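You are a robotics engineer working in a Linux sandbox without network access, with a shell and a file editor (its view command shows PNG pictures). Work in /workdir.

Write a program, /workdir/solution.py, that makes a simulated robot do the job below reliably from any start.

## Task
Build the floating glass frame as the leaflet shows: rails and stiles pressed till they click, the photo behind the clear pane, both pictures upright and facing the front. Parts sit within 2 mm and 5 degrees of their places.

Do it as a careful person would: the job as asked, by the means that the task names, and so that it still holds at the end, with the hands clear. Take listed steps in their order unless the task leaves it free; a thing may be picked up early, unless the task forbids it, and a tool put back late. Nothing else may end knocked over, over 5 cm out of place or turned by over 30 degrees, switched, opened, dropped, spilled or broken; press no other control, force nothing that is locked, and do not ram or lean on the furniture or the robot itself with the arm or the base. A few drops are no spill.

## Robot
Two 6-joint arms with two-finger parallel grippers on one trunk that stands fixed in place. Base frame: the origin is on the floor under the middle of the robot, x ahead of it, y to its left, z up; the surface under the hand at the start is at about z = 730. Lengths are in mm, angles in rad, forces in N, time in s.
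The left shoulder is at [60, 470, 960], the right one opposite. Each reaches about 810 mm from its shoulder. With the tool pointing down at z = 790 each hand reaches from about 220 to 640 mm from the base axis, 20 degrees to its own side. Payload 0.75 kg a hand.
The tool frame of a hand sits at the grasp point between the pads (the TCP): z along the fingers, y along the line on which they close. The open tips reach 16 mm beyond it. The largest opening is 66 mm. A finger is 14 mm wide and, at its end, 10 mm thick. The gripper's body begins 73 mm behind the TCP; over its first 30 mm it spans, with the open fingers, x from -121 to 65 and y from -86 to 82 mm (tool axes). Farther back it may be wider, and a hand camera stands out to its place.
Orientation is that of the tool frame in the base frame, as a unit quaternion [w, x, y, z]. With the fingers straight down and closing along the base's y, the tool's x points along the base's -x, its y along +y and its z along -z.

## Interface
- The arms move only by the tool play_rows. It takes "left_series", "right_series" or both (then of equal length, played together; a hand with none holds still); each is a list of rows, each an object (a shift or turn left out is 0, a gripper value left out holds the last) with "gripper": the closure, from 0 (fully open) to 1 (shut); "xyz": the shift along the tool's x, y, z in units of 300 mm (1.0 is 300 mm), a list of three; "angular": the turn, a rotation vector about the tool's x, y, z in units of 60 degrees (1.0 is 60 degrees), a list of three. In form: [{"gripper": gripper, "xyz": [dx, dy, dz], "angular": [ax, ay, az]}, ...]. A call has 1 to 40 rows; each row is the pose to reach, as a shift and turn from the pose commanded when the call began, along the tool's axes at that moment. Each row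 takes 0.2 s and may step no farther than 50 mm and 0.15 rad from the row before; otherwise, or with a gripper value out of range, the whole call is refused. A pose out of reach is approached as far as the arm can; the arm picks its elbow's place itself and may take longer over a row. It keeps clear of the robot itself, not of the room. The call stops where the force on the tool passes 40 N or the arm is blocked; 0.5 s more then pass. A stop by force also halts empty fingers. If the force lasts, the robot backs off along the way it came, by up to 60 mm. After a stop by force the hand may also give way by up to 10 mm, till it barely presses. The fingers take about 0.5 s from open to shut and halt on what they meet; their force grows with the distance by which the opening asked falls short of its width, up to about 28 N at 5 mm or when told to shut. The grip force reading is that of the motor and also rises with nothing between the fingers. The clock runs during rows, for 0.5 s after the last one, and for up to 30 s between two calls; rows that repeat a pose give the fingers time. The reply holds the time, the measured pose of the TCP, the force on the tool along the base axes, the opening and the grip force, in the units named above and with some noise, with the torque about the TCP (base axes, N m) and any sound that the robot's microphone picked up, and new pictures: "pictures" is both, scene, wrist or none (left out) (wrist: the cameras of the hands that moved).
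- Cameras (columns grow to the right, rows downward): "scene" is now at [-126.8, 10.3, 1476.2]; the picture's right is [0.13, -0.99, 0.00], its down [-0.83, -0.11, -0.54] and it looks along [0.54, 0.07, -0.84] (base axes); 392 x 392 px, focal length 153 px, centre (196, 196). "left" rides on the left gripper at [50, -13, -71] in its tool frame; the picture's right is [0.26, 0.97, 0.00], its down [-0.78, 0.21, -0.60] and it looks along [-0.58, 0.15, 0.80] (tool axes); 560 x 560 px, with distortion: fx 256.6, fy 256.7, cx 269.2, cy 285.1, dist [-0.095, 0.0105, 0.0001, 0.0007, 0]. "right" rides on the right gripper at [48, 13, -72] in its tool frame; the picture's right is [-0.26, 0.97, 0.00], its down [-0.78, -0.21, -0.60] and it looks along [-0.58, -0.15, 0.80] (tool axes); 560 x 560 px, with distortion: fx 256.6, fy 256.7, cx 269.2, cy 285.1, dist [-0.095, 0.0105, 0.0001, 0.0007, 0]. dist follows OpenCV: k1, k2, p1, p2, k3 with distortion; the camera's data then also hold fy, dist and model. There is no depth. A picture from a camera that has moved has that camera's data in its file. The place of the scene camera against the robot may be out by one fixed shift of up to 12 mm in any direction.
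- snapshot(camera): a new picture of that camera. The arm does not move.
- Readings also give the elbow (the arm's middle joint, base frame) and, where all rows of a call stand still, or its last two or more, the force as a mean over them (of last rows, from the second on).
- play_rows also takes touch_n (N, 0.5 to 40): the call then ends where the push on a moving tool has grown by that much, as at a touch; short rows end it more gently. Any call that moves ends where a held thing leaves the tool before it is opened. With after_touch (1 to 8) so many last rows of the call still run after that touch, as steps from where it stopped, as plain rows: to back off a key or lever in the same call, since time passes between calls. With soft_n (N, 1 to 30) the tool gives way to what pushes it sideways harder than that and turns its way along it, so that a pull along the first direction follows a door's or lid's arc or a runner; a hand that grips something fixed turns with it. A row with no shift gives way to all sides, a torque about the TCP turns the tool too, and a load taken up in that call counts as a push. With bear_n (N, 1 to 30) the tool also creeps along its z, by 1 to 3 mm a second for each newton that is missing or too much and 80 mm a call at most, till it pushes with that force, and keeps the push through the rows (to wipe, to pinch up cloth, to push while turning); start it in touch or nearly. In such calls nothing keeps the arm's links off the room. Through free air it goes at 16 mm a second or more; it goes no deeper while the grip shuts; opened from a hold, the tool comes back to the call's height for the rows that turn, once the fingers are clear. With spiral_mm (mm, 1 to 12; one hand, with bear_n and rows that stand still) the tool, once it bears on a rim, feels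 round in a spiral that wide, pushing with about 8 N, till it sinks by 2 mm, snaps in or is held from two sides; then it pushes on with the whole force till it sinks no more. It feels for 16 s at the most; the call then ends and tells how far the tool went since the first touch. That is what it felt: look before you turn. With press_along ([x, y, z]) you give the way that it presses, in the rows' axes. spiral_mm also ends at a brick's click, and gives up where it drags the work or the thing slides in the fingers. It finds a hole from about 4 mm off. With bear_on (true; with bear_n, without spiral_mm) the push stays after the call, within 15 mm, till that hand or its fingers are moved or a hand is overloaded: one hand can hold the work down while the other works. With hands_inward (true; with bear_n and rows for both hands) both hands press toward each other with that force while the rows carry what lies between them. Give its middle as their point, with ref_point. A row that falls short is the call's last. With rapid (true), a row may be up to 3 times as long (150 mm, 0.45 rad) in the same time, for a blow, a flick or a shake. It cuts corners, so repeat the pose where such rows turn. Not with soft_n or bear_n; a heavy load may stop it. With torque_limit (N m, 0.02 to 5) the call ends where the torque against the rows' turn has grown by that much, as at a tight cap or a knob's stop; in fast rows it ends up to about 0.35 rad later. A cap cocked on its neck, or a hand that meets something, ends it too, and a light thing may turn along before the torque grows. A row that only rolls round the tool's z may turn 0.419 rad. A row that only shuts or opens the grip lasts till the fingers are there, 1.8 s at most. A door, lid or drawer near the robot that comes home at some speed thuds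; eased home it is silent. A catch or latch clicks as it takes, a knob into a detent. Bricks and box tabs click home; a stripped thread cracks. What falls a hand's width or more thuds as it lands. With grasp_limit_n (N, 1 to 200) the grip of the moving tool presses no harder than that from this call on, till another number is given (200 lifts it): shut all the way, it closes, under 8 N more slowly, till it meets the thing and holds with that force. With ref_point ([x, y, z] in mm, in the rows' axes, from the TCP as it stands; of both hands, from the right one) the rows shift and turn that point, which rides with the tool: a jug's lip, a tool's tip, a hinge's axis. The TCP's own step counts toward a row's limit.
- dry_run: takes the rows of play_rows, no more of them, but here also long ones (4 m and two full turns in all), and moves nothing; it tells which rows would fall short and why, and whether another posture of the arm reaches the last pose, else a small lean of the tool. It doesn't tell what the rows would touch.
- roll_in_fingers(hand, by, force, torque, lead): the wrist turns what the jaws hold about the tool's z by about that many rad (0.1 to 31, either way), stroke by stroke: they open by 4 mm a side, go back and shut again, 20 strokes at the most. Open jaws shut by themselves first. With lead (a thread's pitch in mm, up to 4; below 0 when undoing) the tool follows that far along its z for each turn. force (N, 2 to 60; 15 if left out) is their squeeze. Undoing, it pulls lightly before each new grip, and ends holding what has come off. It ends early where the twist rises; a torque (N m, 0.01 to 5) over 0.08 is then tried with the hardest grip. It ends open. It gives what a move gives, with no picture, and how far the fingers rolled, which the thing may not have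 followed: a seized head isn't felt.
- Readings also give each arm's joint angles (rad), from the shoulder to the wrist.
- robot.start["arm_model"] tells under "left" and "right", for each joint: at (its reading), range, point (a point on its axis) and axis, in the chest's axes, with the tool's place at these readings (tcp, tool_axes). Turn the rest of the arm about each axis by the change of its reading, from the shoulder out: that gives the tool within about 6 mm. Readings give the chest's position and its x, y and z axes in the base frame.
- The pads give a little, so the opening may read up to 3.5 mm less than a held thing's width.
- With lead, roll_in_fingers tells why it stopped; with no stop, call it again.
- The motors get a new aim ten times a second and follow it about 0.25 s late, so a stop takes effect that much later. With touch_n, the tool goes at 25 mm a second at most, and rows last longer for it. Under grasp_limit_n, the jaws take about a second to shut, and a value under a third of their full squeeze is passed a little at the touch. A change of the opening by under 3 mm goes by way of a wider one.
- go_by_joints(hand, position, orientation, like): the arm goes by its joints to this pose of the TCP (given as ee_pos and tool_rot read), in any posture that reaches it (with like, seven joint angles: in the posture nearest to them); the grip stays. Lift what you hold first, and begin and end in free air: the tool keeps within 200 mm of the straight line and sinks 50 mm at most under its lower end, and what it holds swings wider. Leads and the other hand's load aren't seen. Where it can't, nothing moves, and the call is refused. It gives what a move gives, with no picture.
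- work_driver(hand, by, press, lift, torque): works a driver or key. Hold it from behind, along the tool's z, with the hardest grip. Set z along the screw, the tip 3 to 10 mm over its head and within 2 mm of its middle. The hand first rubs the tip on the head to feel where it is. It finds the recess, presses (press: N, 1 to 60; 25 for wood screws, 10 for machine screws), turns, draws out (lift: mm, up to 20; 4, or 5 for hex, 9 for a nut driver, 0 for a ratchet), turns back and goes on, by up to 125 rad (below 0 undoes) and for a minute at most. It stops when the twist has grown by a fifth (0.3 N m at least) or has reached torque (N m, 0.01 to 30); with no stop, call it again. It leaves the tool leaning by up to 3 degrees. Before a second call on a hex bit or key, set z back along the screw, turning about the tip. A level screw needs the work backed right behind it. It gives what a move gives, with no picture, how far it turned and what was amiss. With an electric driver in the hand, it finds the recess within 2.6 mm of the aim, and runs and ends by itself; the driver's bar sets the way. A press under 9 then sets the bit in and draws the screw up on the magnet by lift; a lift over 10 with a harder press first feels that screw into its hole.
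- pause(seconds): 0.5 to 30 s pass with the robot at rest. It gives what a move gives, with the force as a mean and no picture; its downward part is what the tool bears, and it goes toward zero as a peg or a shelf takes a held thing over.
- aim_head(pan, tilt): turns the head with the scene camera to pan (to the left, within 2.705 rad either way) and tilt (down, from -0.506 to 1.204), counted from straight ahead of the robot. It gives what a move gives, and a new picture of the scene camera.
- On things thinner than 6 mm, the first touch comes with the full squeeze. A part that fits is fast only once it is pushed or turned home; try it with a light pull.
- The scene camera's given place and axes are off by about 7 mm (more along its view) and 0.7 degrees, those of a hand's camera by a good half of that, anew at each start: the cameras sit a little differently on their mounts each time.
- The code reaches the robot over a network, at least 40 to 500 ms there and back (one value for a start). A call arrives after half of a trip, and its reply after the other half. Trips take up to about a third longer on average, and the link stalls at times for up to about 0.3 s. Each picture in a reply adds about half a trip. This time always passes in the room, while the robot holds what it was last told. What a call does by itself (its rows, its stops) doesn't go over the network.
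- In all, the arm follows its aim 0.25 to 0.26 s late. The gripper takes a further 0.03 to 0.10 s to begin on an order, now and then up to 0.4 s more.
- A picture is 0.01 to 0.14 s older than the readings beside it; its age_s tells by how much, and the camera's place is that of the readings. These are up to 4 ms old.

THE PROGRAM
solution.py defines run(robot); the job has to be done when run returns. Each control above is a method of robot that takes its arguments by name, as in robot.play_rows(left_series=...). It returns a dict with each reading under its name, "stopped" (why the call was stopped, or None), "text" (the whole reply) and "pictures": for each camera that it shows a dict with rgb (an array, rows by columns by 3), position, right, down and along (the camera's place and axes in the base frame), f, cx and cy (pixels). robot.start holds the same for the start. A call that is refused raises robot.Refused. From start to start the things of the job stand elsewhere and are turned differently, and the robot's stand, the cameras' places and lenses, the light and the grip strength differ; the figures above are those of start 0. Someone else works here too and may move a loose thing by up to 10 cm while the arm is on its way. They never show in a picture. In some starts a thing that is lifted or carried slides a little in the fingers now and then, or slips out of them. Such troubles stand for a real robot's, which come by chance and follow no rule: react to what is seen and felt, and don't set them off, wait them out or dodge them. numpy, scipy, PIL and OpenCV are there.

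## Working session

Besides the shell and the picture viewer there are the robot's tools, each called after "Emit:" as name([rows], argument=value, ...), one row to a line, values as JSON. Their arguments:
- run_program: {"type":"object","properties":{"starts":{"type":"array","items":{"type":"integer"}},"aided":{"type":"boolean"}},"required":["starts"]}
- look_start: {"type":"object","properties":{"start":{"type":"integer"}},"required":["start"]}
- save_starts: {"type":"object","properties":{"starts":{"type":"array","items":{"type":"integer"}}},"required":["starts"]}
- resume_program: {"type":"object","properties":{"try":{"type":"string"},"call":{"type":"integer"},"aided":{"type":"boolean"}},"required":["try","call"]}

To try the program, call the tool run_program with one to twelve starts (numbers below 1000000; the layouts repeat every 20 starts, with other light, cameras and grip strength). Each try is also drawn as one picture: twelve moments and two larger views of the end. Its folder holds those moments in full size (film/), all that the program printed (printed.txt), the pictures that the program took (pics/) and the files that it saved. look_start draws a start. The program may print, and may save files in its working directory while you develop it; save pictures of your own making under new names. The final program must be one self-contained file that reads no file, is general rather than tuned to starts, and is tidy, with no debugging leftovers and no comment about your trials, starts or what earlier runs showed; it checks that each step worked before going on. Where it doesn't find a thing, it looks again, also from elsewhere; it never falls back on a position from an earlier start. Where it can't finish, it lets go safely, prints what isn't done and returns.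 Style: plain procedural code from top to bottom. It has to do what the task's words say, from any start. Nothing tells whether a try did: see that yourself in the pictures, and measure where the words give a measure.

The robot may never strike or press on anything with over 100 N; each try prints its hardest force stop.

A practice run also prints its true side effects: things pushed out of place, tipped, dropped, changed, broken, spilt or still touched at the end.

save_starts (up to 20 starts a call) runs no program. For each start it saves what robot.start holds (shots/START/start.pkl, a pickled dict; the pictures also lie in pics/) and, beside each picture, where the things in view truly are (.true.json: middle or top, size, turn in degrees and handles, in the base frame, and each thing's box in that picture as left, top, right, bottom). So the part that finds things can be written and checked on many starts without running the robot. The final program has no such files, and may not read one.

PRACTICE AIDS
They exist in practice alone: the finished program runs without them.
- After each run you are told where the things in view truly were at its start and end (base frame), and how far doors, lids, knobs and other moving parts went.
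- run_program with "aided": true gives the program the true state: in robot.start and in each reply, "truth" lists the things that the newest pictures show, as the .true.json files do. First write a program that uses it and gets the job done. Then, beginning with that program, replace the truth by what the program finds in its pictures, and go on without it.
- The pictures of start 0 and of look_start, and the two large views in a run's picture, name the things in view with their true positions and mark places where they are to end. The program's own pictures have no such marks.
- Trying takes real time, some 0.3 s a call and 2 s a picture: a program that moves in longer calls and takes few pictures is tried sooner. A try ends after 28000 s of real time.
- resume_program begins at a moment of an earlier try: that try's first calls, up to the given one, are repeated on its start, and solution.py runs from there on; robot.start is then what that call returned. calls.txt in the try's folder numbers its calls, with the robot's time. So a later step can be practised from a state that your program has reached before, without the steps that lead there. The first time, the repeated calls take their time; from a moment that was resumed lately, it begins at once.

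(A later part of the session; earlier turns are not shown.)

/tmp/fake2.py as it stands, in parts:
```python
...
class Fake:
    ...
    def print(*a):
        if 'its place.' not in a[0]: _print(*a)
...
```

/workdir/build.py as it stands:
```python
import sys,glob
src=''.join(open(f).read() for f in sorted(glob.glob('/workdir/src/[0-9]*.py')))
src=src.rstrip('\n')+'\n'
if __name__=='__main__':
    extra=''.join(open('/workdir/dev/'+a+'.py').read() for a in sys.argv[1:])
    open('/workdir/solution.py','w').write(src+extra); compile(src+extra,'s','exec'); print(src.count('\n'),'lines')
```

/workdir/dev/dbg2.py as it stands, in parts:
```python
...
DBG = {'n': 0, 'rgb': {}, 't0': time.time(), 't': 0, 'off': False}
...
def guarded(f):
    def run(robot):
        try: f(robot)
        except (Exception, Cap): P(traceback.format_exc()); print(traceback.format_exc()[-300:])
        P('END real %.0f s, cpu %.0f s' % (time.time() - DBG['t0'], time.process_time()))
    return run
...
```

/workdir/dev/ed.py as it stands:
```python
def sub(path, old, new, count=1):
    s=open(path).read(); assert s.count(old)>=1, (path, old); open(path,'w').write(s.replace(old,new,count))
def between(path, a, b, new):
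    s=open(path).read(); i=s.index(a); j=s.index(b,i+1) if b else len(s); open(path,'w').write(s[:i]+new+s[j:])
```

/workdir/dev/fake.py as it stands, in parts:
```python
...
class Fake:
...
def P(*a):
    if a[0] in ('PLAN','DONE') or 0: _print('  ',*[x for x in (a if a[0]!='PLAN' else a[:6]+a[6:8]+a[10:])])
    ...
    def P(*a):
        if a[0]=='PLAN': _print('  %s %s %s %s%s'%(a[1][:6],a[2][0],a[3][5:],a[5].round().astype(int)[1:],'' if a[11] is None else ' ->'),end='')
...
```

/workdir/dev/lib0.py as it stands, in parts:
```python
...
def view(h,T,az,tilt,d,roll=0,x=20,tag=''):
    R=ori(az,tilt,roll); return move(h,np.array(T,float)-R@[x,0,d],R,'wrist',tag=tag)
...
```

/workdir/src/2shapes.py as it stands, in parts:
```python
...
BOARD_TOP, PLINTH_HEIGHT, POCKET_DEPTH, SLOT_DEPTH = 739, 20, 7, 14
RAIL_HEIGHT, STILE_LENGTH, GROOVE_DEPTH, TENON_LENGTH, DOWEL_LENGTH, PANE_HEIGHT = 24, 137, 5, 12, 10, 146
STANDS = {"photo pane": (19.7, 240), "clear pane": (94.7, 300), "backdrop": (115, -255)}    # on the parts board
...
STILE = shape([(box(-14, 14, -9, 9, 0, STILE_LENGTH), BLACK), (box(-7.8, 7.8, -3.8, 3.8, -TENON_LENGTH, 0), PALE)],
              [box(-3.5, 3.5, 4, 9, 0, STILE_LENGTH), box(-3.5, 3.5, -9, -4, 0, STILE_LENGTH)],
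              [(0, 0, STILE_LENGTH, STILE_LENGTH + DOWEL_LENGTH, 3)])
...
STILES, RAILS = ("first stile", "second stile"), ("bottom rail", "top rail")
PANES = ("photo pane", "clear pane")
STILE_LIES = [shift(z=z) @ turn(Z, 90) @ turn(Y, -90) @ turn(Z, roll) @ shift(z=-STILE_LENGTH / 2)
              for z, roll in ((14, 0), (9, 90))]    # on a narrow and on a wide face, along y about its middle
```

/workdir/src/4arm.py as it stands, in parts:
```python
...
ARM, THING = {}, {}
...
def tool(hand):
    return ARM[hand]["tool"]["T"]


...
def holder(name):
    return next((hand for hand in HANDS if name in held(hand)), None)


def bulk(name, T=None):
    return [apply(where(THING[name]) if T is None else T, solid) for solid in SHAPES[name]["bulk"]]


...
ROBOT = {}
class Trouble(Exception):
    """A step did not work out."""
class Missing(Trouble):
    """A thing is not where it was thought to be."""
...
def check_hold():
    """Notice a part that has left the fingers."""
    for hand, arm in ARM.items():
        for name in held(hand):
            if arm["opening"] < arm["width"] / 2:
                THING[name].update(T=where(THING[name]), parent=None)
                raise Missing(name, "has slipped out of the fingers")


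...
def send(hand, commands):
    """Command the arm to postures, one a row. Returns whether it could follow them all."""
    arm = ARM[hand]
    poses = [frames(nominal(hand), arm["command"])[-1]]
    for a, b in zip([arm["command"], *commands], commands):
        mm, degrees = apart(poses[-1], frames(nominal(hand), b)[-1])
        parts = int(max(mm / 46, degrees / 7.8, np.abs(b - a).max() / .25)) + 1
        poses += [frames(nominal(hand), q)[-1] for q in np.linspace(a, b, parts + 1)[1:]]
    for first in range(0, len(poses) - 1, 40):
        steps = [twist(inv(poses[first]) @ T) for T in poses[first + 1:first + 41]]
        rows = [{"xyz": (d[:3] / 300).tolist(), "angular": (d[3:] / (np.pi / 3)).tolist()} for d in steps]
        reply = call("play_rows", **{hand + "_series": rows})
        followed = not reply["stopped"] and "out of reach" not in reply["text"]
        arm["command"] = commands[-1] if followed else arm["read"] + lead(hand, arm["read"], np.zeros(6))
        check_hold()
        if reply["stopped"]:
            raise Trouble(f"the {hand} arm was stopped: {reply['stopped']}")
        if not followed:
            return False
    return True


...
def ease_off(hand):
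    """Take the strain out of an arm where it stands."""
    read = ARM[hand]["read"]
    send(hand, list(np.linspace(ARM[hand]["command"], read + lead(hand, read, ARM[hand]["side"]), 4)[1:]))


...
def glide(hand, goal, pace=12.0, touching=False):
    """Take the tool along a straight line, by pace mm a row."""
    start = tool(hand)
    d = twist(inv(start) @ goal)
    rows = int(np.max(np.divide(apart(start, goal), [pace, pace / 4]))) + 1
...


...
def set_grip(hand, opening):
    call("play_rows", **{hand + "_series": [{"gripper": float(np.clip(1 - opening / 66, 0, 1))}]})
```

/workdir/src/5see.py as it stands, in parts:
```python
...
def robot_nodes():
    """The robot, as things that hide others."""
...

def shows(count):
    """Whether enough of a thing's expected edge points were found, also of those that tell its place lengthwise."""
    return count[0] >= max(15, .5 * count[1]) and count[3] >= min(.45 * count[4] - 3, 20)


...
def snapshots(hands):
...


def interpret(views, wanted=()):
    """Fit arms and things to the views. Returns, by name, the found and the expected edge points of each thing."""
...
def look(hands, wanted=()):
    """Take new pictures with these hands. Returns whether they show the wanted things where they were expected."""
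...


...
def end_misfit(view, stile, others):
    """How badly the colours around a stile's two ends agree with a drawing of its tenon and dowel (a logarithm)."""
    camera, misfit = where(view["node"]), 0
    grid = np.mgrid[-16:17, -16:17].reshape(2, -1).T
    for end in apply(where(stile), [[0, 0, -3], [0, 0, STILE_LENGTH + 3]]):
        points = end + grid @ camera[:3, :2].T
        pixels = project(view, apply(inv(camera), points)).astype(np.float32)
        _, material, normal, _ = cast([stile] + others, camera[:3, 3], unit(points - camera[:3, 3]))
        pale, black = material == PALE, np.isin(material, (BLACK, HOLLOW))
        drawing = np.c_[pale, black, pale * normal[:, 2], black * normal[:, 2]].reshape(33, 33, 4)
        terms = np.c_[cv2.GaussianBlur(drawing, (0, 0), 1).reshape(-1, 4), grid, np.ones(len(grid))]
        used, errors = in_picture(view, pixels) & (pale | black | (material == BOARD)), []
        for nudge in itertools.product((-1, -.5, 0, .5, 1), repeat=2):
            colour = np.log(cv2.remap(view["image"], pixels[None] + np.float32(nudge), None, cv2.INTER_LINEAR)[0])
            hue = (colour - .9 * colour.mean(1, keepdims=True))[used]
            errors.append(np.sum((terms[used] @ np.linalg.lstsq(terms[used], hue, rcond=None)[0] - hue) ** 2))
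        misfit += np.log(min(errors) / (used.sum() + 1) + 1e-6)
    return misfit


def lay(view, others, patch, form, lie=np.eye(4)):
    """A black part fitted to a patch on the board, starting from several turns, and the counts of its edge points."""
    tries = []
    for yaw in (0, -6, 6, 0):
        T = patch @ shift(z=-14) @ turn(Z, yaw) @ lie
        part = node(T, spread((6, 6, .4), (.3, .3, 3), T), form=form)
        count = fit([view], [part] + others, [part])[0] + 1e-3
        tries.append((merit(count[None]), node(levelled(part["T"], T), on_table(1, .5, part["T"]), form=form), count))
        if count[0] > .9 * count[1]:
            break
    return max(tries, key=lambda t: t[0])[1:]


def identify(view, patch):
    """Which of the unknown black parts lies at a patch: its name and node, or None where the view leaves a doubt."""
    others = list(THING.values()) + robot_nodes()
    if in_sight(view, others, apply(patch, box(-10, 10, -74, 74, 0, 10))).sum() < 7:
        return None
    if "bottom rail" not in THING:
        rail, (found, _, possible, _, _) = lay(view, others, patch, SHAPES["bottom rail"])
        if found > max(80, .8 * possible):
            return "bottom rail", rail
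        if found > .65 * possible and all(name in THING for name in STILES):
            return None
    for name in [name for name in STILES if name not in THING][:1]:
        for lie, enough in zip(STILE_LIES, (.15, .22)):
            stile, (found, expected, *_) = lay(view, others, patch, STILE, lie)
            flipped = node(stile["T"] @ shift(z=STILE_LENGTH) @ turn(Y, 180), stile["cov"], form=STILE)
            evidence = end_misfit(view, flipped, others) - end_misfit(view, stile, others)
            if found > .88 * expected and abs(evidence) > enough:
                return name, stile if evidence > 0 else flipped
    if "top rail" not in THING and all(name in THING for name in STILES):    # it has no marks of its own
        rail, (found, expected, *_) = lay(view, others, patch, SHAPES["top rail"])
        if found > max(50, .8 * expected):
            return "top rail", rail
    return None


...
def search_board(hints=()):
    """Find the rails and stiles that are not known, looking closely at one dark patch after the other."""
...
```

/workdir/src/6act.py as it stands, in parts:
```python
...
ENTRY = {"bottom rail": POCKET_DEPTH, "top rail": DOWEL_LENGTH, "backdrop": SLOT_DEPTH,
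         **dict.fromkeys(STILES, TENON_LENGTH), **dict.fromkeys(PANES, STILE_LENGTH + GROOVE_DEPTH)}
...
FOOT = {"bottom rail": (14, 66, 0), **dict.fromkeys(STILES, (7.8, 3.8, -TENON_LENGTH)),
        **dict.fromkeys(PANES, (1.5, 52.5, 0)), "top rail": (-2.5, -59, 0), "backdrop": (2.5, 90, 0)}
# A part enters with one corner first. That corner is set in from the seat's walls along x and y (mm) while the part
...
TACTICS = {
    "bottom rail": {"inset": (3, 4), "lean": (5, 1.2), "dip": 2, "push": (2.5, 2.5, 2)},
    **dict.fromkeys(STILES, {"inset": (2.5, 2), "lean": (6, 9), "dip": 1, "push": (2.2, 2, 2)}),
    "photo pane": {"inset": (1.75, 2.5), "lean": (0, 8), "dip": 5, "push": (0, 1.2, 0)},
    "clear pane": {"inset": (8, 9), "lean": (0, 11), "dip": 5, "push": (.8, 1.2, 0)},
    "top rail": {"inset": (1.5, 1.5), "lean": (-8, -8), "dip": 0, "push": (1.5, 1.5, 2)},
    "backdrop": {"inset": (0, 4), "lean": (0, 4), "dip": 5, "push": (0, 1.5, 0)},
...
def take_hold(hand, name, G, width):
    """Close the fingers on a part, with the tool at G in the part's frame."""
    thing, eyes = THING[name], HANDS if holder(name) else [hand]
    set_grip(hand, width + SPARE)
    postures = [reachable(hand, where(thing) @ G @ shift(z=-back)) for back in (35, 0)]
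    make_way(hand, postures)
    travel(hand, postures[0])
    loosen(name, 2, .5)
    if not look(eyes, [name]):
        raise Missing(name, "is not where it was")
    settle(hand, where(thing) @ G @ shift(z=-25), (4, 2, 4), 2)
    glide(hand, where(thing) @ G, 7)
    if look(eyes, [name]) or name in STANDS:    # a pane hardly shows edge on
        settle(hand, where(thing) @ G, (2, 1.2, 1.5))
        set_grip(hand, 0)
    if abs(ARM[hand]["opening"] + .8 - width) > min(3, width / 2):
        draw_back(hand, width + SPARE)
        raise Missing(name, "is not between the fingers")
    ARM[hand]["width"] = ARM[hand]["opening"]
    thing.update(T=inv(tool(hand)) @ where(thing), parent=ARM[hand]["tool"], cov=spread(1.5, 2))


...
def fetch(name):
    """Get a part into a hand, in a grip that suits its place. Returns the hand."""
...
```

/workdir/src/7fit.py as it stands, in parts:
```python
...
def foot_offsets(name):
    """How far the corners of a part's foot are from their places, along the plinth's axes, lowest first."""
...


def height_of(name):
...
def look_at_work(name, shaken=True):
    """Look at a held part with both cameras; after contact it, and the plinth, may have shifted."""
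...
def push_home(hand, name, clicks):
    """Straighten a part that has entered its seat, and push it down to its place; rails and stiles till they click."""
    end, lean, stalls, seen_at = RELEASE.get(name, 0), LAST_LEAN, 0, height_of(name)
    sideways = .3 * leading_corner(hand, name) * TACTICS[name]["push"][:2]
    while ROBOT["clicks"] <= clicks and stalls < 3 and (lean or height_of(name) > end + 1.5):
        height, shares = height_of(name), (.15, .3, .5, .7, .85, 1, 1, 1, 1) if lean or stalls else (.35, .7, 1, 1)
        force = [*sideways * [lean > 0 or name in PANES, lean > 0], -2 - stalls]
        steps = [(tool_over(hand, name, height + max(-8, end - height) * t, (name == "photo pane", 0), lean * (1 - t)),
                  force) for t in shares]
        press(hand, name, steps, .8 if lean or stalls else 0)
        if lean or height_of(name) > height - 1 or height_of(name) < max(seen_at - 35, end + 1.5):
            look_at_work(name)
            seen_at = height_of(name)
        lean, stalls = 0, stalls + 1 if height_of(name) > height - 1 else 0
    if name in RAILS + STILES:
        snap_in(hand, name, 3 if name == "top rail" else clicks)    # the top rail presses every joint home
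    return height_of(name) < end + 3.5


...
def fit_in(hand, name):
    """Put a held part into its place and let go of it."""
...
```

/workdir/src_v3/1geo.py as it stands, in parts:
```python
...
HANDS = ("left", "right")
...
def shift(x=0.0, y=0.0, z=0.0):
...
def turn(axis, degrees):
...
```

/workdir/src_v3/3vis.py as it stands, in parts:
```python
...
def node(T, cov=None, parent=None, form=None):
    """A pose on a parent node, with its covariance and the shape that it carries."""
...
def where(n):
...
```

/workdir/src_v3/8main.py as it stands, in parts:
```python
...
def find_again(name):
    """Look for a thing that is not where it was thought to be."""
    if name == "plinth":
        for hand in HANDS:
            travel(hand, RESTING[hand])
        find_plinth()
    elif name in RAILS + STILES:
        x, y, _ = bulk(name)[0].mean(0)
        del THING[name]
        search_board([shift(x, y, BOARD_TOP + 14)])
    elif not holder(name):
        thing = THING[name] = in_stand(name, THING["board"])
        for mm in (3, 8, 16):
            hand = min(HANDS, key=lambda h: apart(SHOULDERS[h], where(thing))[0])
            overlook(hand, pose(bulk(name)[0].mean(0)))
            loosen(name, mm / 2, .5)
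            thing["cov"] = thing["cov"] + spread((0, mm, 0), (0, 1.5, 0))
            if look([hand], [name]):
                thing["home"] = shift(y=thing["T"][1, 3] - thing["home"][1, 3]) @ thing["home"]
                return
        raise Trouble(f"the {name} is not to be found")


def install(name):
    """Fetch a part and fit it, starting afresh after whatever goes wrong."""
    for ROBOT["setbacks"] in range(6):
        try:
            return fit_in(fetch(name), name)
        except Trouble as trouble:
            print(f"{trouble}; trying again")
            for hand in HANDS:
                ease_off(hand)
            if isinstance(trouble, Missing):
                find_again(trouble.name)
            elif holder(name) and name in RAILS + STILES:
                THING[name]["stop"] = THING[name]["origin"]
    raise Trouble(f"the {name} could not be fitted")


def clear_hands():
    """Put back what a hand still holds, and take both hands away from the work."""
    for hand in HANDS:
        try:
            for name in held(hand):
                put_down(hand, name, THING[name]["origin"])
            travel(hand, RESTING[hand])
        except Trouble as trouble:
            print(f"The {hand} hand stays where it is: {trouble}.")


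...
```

```bash
cd /workdir && cat > dev/st3.py <<'EOF'
import re,glob,sys
res={}
for r in sorted(sum((glob.glob('runs/'+g) for g in sys.argv[1:]),[])):
    L=open(r+'/log.txt').read().split('\n'); state=0
    for l in L:
        m=re.search(r'PLAN (\w+ \w+|backdrop) ',l)
        if m: name=m.group(1); state=1; continue
        m=re.search(r"\[(\d+) .*LOOK \[.*?\] \['(.*?)'\].* (\d+)/(\d+)\((\d+)/(\d+)\)",l)
        if m and state in (1,2):
            a,b,c,d=map(int,m.groups()[2:]); res.setdefault((name.split()[-1],state),[]).append((a/b,c/max(d,1),r[-2:]+':'+m.group(1),a,b,c,d)); state+=1
for k,v in sorted(res.items()):
    v.sort(); print(k,len(v),' '.join('%s %d/%d(%d/%d)'%x[2:] for x in v[:12]))
EOF
python dev/st3.py '023_*' '025_*'
```

```text
('pane', 1) 17 54:254 208/356(118/118) 50:327 171/282(142/150) 57:132 243/392(133/152) 57:294 280/450(136/158) 50:221 180/278(144/148) 42:154 282/434(144/154) 46:168 346/511(196/215) 41:148 269/362(153/156) 40:175 307/404(167/179) 43:151 320/392(135/150) 54:159 241/291(146/148) 50:206 184/214(114/140)
('pane', 2) 17 46:171 274/490(122/190) 54:257 187/329(120/120) 57:297 274/436(132/150) 42:157 321/492(165/190) 41:152 225/313(133/134) 57:135 284/395(155/160) 50:330 307/406(138/144) 54:162 330/436(137/148) 50:209 270/343(132/139) 50:224 331/418(144/144) 40:178 347/430(173/186) 43:154 364/437(160/178)
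('rail', 1) 62 41:12 0/75(0/26) 63:146 7/79(0/14) 64:31 93/146(10/34) 64:12 69/107(1/6) 75:151 64/98(18/18) 61:184 70/98(18/18) 64:199 76/103(24/28) 79:129 75/98(18/18) 42:464 79/99(19/19) 66:198 79/98(18/18) 46:12 138/166(32/40) 48:12 154/185(24/24)
('rail', 2) 59 75:155 67/98(18/18) 64:15 78/112(2/10) 61:204 36/51(14/23) 46:34 137/177(17/17) 77:131 70/89(15/17) 42:12 120/150(35/37) 75:15 158/194(44/46) 63:177 89/107(28/28) 48:369 83/98(18/18) 70:13 150/177(39/39) 68:152 83/97(17/17) 79:133 79/92(13/13)
('right', 1) 2 46:577 24/24(4/4) 48:430 37/37(7/7)
('right', 2) 2 48:433 60/68(2/2) 46:580 75/75(40/40)
('stile', 1) 65 57:78 0/92(0/12) 66:96 1/102(1/25) 61:101 24/107(0/24) 46:63 85/142(9/23) 48:104 98/131(16/16) 57:89 87/115(20/20) 40:77 102/133(15/15) 41:65 91/115(22/23) 75:97 84/103(21/21) 46:96 104/126(23/23) 74:56 131/158(26/29) 66:113 94/111(17/17)
('stile', 2) 62 46:66 30/106(10/28) 60:84 98/142(24/24) 40:80 78/110(12/12) 66:116 73/100(9/12) 68:101 99/135(20/22) 48:108 61/82(6/6) 54:81 75/99(18/21) 74:59 115/151(24/27) 42:83 94/120(16/16) 68:66 98/119(11/11) 63:77 112/135(20/22) 71:44 67/80(10/10)
```

```bash
cd /workdir && python - <<'EOF'
exec(open('dev/ed.py').read())
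sub('src/5see.py','''def shows(count):''','''def shows(count, share=.45):''')
sub('src/5see.py','''count[3] >= min(.45 * count[4] - 3, 20)''','''count[3] >= min(share * count[4] - 3, 20)''')
sub('src/5see.py','''            colour = np.log(cv2.remap(view["image"], pixels[None] + np.float32(nudge), None, cv2.INTER_LINEAR)[0])
            hue = (colour - .9 * colour.mean(1, keepdims=True))[used]
''','''            colour = np.log(cv2.remap(view["image"], pixels[None] + np.float32(nudge), None, cv2.INTER_LINEAR)[0, used])
            hue = colour - .9 * colour.mean(1, keepdims=True)
''')
sub('src/5see.py','''def lay(view''','''def right_way_round(view, stile):
    """How much better a view agrees with a stile as it is thought to lie than with its ends exchanged."""
    others = [thing for thing in THING.values() if thing is not stile] + robot_nodes()
    return end_misfit(view, node(where(stile) @ END_FOR_END, form=STILE), others) - end_misfit(view, stile, others)


def lay(view''')
between('src/5see.py','''        for lie, enough in zip(STILE_LIES''','''    if "top rail" not in THING and''','''        for lie, enough in zip(STILE_LIES, (.15, .15, .22, .22)):
            stile, (found, expected, *_) = lay(view, others, patch, STILE, lie)
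            if found > .88 * expected and right_way_round(view, stile) > enough:
                return name, stile
''')
between('src/2shapes.py','STILE_LIES = ',None,'''END_FOR_END = shift(z=STILE_LENGTH) @ turn(Y, 180)
STILE_LIES = [shift(z=z) @ turn(Z, yaw) @ turn(Y, -90) @ turn(Z, roll) @ shift(z=-STILE_LENGTH / 2)
              for z, roll in ((14, 0), (9, 90)) for yaw in (90, -90)]    # on a narrow or a wide face, along y
''')
sub('src/6act.py','''    if not look(eyes, [name]):
        raise Missing(name, "is not where it was")
''','''    if not shows(interpret(snapshots(eyes), [name])[name], .45 if name in STANDS else .6):
        raise Missing(name, "is not where it was")
    if name in STILES and right_way_round(ARM[hand]["view"], thing) < -.12:
        thing["T"] = thing["T"] @ END_FOR_END
        raise Trouble(f"the {name} lies the other way round")
''')
sub('src/6act.py','''"top rail": {"inset": (1.5, 1.5), "lean": (-8, -8), "dip": 0, "push": (1.5, 1.5, 2)}''','''"top rail": {"inset": (2, 0), "lean": (-10, 0), "dip": -.5, "push": (2, 0, 2)}''')
sub('src/6act.py','"top rail": (-2.5, -59, 0)','"top rail": (-3, 57, 0)')
sub('src/4arm.py','''        if reply["stopped"]:
            raise''','''        if reply["stopped"] and "left the tool" not in reply["stopped"]:
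            raise''')
sub('src/7fit.py','''    while ROBOT["clicks"] <= clicks and stalls < 3 and (lean or height_of(name) > end + 1.5):
''','''    while ROBOT["clicks"] <= clicks and stalls < 3 and (lean or height_of(name) > end + 1.5 + 2 * (stalls > 0)):
''')
between('src/8main.py','def install(','def clear_hands','''def install(name):
    """Fetch a part and fit it, starting afresh after whatever goes wrong."""
    missing = []
    for ROBOT["setbacks"] in range(8):
        try:
            for hand in HANDS if ROBOT["setbacks"] else ():
                ease_off(hand)
            while missing:
                find_again(missing[-1])
                missing.pop()
            return fit_in(fetch(name), name)
        except Trouble as trouble:
            print(f"{trouble}; trying again")
            if isinstance(trouble, Missing):
                missing.append(trouble.name)
            elif holder(name) and name in RAILS + STILES:
                THING[name]["stop"] = THING[name]["origin"]
    raise Trouble(f"the {name} could not be fitted")


''')
sub('src/8main.py','''        x, y, _ = bulk(name)[0].mean(0)
        del THING[name]
        search_board([shift(x, y, BOARD_TOP + 14)])
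''','''        hints = [shift(*bulk(name)[0].mean(0)[:2], BOARD_TOP + 14)] if name in THING else []
        THING.pop(name, None)
        search_board(hints)
''')
EOF
W=200 ./lg 025_start70 11 16 'innov|miss \[' | cut -c1-260; W=200 ./lg 025_start71 64 67 'innov|miss \[' | cut -c1-260
```

```text
[11 68s] l 4 at [337.82 261.92 789.84] F [-4.4, 2.3, 0.8] op 45.9 
[12 69s] l 6 at [344.21 260.02 764.34] F [-1.5, 0.4, 0.6] op 45.9 
[13 69s] LOOK ['left'] ['bottom rail'] 0.5s bottom 150/177(39/39)
[13 69s] bottom rail moved [0.61 -0.13 -0. 0. -0. -0.06] at [-126.69 248.79 -20. -0. -0. -95.55] sd [0.66 0.64 0.02 0. 0. 0.23]
[14 71s] l 1 at [345.01 260.4 764.43] F [-1.4, 1.8, -0.1] op 27.0 
[15 73s] l 8 at [344.58 262.16 798.55] F [-2.3, 1.9, -2.2] op 0.0 
[15 73s] PRINT the bottom rail has slipped out of the fingers; trying again
[16 74s] l 3 at [345.25 261.97 798.78] F [0.6, -1.0, 1.1] op 0.0 stopped in row 2 (left hand): the held thing left the tool; the commanded pose is now the measured one ['stopped in row 2 (left hand): 
[16 74s] Traceback (most recent call last):
 File "solution.py", line 1710, in install
 return fit_in(fetch(name), name)
 ~~~~~^^^^^^
 File "solution.py", line 1436, in fetch
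 pick(name, *plan(name))
 ~~~~^^^^^^^^^^^^^^^^^^^
 File "solution.py", line 1384, in pick
 glide(hand, shift(z=35) @ tool(hand), 7)
 ~~~~~^^^^^^^^^^^^^^^^^^^^^^^^^^^^^^^^^^^
 File "solution.py", line 1863, in glide
 _glide(hand, goal, pace, touching)
 ~~~~~~^^^^^^^^^^^^^^^^^^^^^^^^^^^^
 File "solution.py", line 831, in glide
 play(hand, [angles(ARM[hand]["geometry"], start @ from_twist(d * (k + 1) / rows)) for k in range(rows)], touching)
 ~~~~^^^^^^^^^^^^^^^^^^^^^^^^^^^^^^^^^^^^^^^^^^^^^^^^^^^^^^^^^^^^^^^^^^^^^^^^^^^^^^^^^^^^^^^^^^^^^^^^^^^^^^^^^^^^^^
 File "solution.py", line 1797, in play
 r = _play(hand, postures, *a, **k); G = frames(ARM[hand]['geometry'], postures[-1])[-1]
 File "solution.py", line 766, in play
 if send(hand, commands) and not touching: # what the arm missed by is made up for from now on
 ~~~~^^^^^^^^^^^^^^^^
 File "solution.py", line 748, in send
 check_hold()
 ~~~~~~~~~~^^
 File "solution.py", line 717, in check_hold
 raise Missing(name, "has slipped out of the fingers")
<run_path>.Missing: the bottom rail has slipped out of the fingers

During handling of the above exception, another exception occurred:

Traceback (most recent call last):
 File "solution.py", line 1846, in run
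 try: f(robot)
 ~^^^^^^^
 File "solution.py", line 1944, in practice
 for name in ('bottom rail', *STILES, 'top rail', *PANES): install(name)
 ~~~~~~~^^^^^^
 File "solution.py", line 1874, in install
 if THING[name]['parent'] is not THING['plinth']: _install(name)
 ~~~~~~~~^^^^^^
 File "solution.py", line 1714, in install
 ease_off(hand)
 ~~~~~~~~^^^^^^
 File "solution.py", line 792, in ease_off
 send(hand, list(np.linspace(ARM[hand]["command"], read + lead(hand, read, ARM[hand]["side"]), 4)[1:]))
 ~~~~^^^^^^^^^^^^^^^^^^^^^^^^^^^^^^^^^^^^^^^^^^^^^^^^^^^^^^^^^^^^^^^^^^^^^^^^^^^^^^^^^^^^^^^^^^^^^^^^^^
 File "solution.py", line 750, in send
 raise Trouble(f"the {hand} arm was stopped: {reply['stopped']}")
<run_path>.Trouble: the left arm was stopped: stopped in row 2 (left hand): the held thing left the tool; the commanded pose is now the measured one

[16 74s] PRINT ^^^^^^^^^^^^^^^^^^^^^^^^^^^^^^^^^^^^^^^^^
 File "solution.py", line 750, in send
 raise Trouble(f"the {hand} arm was stopped: {reply['stopped']}")
<run_path>.Trouble: the left arm was stopped: stopped in row 2 (left hand): the held thing left the tool; the commanded pose is now the measured one

[16 74s] END real 286 s, cpu 50 s
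[64 191s] LOOK ['left'] ['first stile'] 0.5s first 123/141(16/16) second 157/157
[64 191s] first stile moved [-0. 0.01 -0.09 -0.08 -0. 0.] at [-150.18 -188.8 -6. -79.98 -61.68 -79.98] sd [0.02 0.33 0.35 0.13 0. 0.]
[65 193s] l 1 at [330.7 -39.74 758.23] F [-2.7, 3.5, 1.3] op 17.4 
[66 196s] l 8 at [331.13 -40.62 793.56] F [-1.4, 1.6, 0.0] op 0.0 stopped in row 8 (left hand): the held thing left the tool; the commanded pose is now the measured one ['stopped in row 8 (left hand):
[66 196s] PRINT the first stile has slipped out of the fingers; trying again
[67 197s] l 3 at [331.21 -40.62 793.66] F [-2.5, 2.8, 0.5] op 0.0 stopped in row 1 (left hand): the held thing left the tool; the commanded pose is now the measured one ['stopped in row 1 (left hand):
[67 197s] Traceback (most recent call last):
 File "solution.py", line 1710, in install
 return fit_in(fetch(name), name)
 ~~~~~^^^^^^
 File "solution.py", line 1436, in fetch
 pick(name, *plan(name))
 ~~~~^^^^^^^^^^^^^^^^^^^
 File "solution.py", line 1384, in pick
 glide(hand, shift(z=35) @ tool(hand), 7)
 ~~~~~^^^^^^^^^^^^^^^^^^^^^^^^^^^^^^^^^^^
 File "solution.py", line 1863, in glide
 _glide(hand, goal, pace, touching)
 ~~~~~~^^^^^^^^^^^^^^^^^^^^^^^^^^^^
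 File "solution.py", line 831, in glide
 play(hand, [angles(ARM[hand]["geometry"], start @ from_twist(d * (k + 1) / rows)) for k in range(rows)], touching)
 ~~~~^^^^^^^^^^^^^^^^^^^^^^^^^^^^^^^^^^^^^^^^^^^^^^^^^^^^^^^^^^^^^^^^^^^^^^^^^^^^^^^^^^^^^^^^^^^^^^^^^^^^^^^^^^^^^^
 File "solution.py", line 1797, in play
 r = _play(hand, postures, *a, **k); G = frames(ARM[hand]['geometry'], postures[-1])[-1]
 File "solution.py", line 766, in play
 if send(hand, commands) and not touching: # what the arm missed by is made up for from now on
 ~~~~^^^^^^^^^^^^^^^^
 File "solution.py", line 748, in send
 check_hold()
 ~~~~~~~~~~^^
 File "solution.py", line 717, in check_hold
 raise Missing(name, "has slipped out of the fingers")
<run_path>.Missing: the first stile has slipped out of the fingers

During handling of the above exception, another exception occurred:

Traceback (most recent call last):
 File "solution.py", line 1846, in run
 try: f(robot)
 ~^^^^^^^
 File "solution.py", line 1944, in practice
 for name in ('bottom rail', *STILES, 'top rail', *PANES): install(name)
 ~~~~~~~^^^^^^
 File "solution.py", line 1874, in install
 if THING[name]['parent'] is not THING['plinth']: _install(name)
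 ~~~~~~~~^^^^^^
 File "solution.py", line 1714, in install
 ease_off(hand)
 ~~~~~~~~^^^^^^
 File "solution.py", line 792, in ease_off
 send(hand, list(np.linspace(ARM[hand]["command"], read + lead(hand, read, ARM[hand]["side"]), 4)[1:]))
 ~~~~^^^^^^^^^^^^^^^^^^^^^^^^^^^^^^^^^^^^^^^^^^^^^^^^^^^^^^^^^^^^^^^^^^^^^^^^^^^^^^^^^^^^^^^^^^^^^^^^^^
 File "solution.py", line 750, in send
 raise Trouble(f"the {hand} arm was stopped: {reply['stopped']}")
<run_path>.Trouble: the left arm was stopped: stopped in row 1 (left hand): the held thing left the tool; the commanded pose is now the measured one

[67 197s] PRINT ^^^^^^^^^^^^^^^^^^^^^^^^^^^^^^^^^^^^^^^^^
 File "solution.py", line 750, in send
 raise Trouble(f"the {hand} arm was stopped: {reply['stopped']}")
<run_path>.Trouble: the left arm was stopped: stopped in row 1 (left hand): the held thing left the tool; the commanded pose is now the measured one

[67 197s] END real 494 s, cpu 79 s
```

```bash
cd /workdir && python - <<'EOF'
exec(open('dev/ed.py').read())
sub('src/4arm.py','''                THING[name].update(T=where(THING[name]), parent=None)
''','''                THING[name].update(T=where(THING[name]), parent=None)
                set_grip(hand, arm["width"] + 4)
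''')
EOF
cat > dev/t16.py <<'EOF'


# ---- practice: panes
PANEV = {'photo pane': [dict(inset=(1.75, 2.5), lean=(0, 8)), dict(inset=(1.75, 1.5), lean=(0, 5))],
         'clear pane': [dict(push=(.8, 1.2, 0)), dict(push=(1.4, 1.2, 0))]}
_enter3 = enter
def enter(hand, name):
    if name not in PANES: return _enter3(hand, name)
    for k in range(3):
        DBG['k'] = DBG.get('k', int(ARM['left']['camera']['T'][0, 3] * 100)) + 1
        TACTICS[name].update(PANEV[name][DBG['k'] % 2]); p0 = where(THING['plinth'])[:2, 3]; c0 = DBG['n']
        ok = _enter3(hand, name)
        P('STAT', name, DBG['k'] % 2, hand, 'ok', int(ok), 'calls', DBG['n'] - c0, 'drag', (where(THING['plinth'])[:2, 3] - p0).round(1))
        DBG[name] = DBG.get(name, 0) + 1
        if DBG[name] > 2: return ok
        ease_off(hand); glide(hand, shift(z=ENTRY[name] + 14 - foot_offsets(name)[0, 2]) @ tool(hand), 5); look_at_work(name)
DBG['allow'] = 450
run = guarded(run)
EOF
python build.py dbg2 t16
timeout 550 python dev/fake.py -q 0 8 > /tmp/a.txt 2>&1 & timeout 550 python dev/fake.py -q 14 4 > /tmp/b.txt 2>&1; wait; cat /tmp/a.txt /tmp/b.txt
```

```text
1755 lines

layout 0 [475.  50.]
  bottom l 4.5 [42 17] ->  bottom l 0.0 [ 0 17]  first  r 0.8 [ 0 24] ->  first  l 0.5 [ 0 24]  second r 0.5 [ 0 24]  photo  l 0.6 [  0 134]  clear  l 1.1 [  0 141]  top ra r 0.2 [ 0 10] ->  top ra l 0.6 [ 0 10]  backdr r 1.7 [-22 203] t 617

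layout 8 [475. 150.]
  bottom l 0.0 [ 0 17]  first  l 3.7 [ 0 70]  second r 0.8 [ 0 24] ->  second l 0.5 [ 0 24]  photo  l 0.0 [  0 134]  clear  l 0.5 [  0 141]  top ra r 0.0 [ 0 10] ->  top ra l 0.0 [ 0 10]  backdr l 3.0 [ 45 203] t 555

layout 14 [475. -50.]
  bottom l 4.0 [42 17] ->  bottom r 0.0 [ 0 17]  first  r 0.5 [ 0 24]  second r 1.3 [ 0 24] ->  second r 0.5 [ 0 24]  photo  l 1.3 [  0 141]  clear  l 1.3 [  0 141]  top ra r 3.5 [42 10] ->  top ra r 0.6 [ 0 10]  backdr r 0.6 [  0 203] t 575

layout 4 [575.  50.]
  bottom l 4.5 [42 17] ->  bottom l 0.8 [ 0 17]  first  r 1.3 [ 0 24] ->  first  l 0.5 [ 0 24]  second r 0.5 [ 0 24]  photo  l 2.0 [ 13 141]  clear  l 1.5 [  0 141]  top ra r 0.0 [ 0 10] ->  top ra l 1.2 [ 0 10]  backdr r 3.0 [-45 203] ->  backdr l 3.0 [ 45 203] t 612
```

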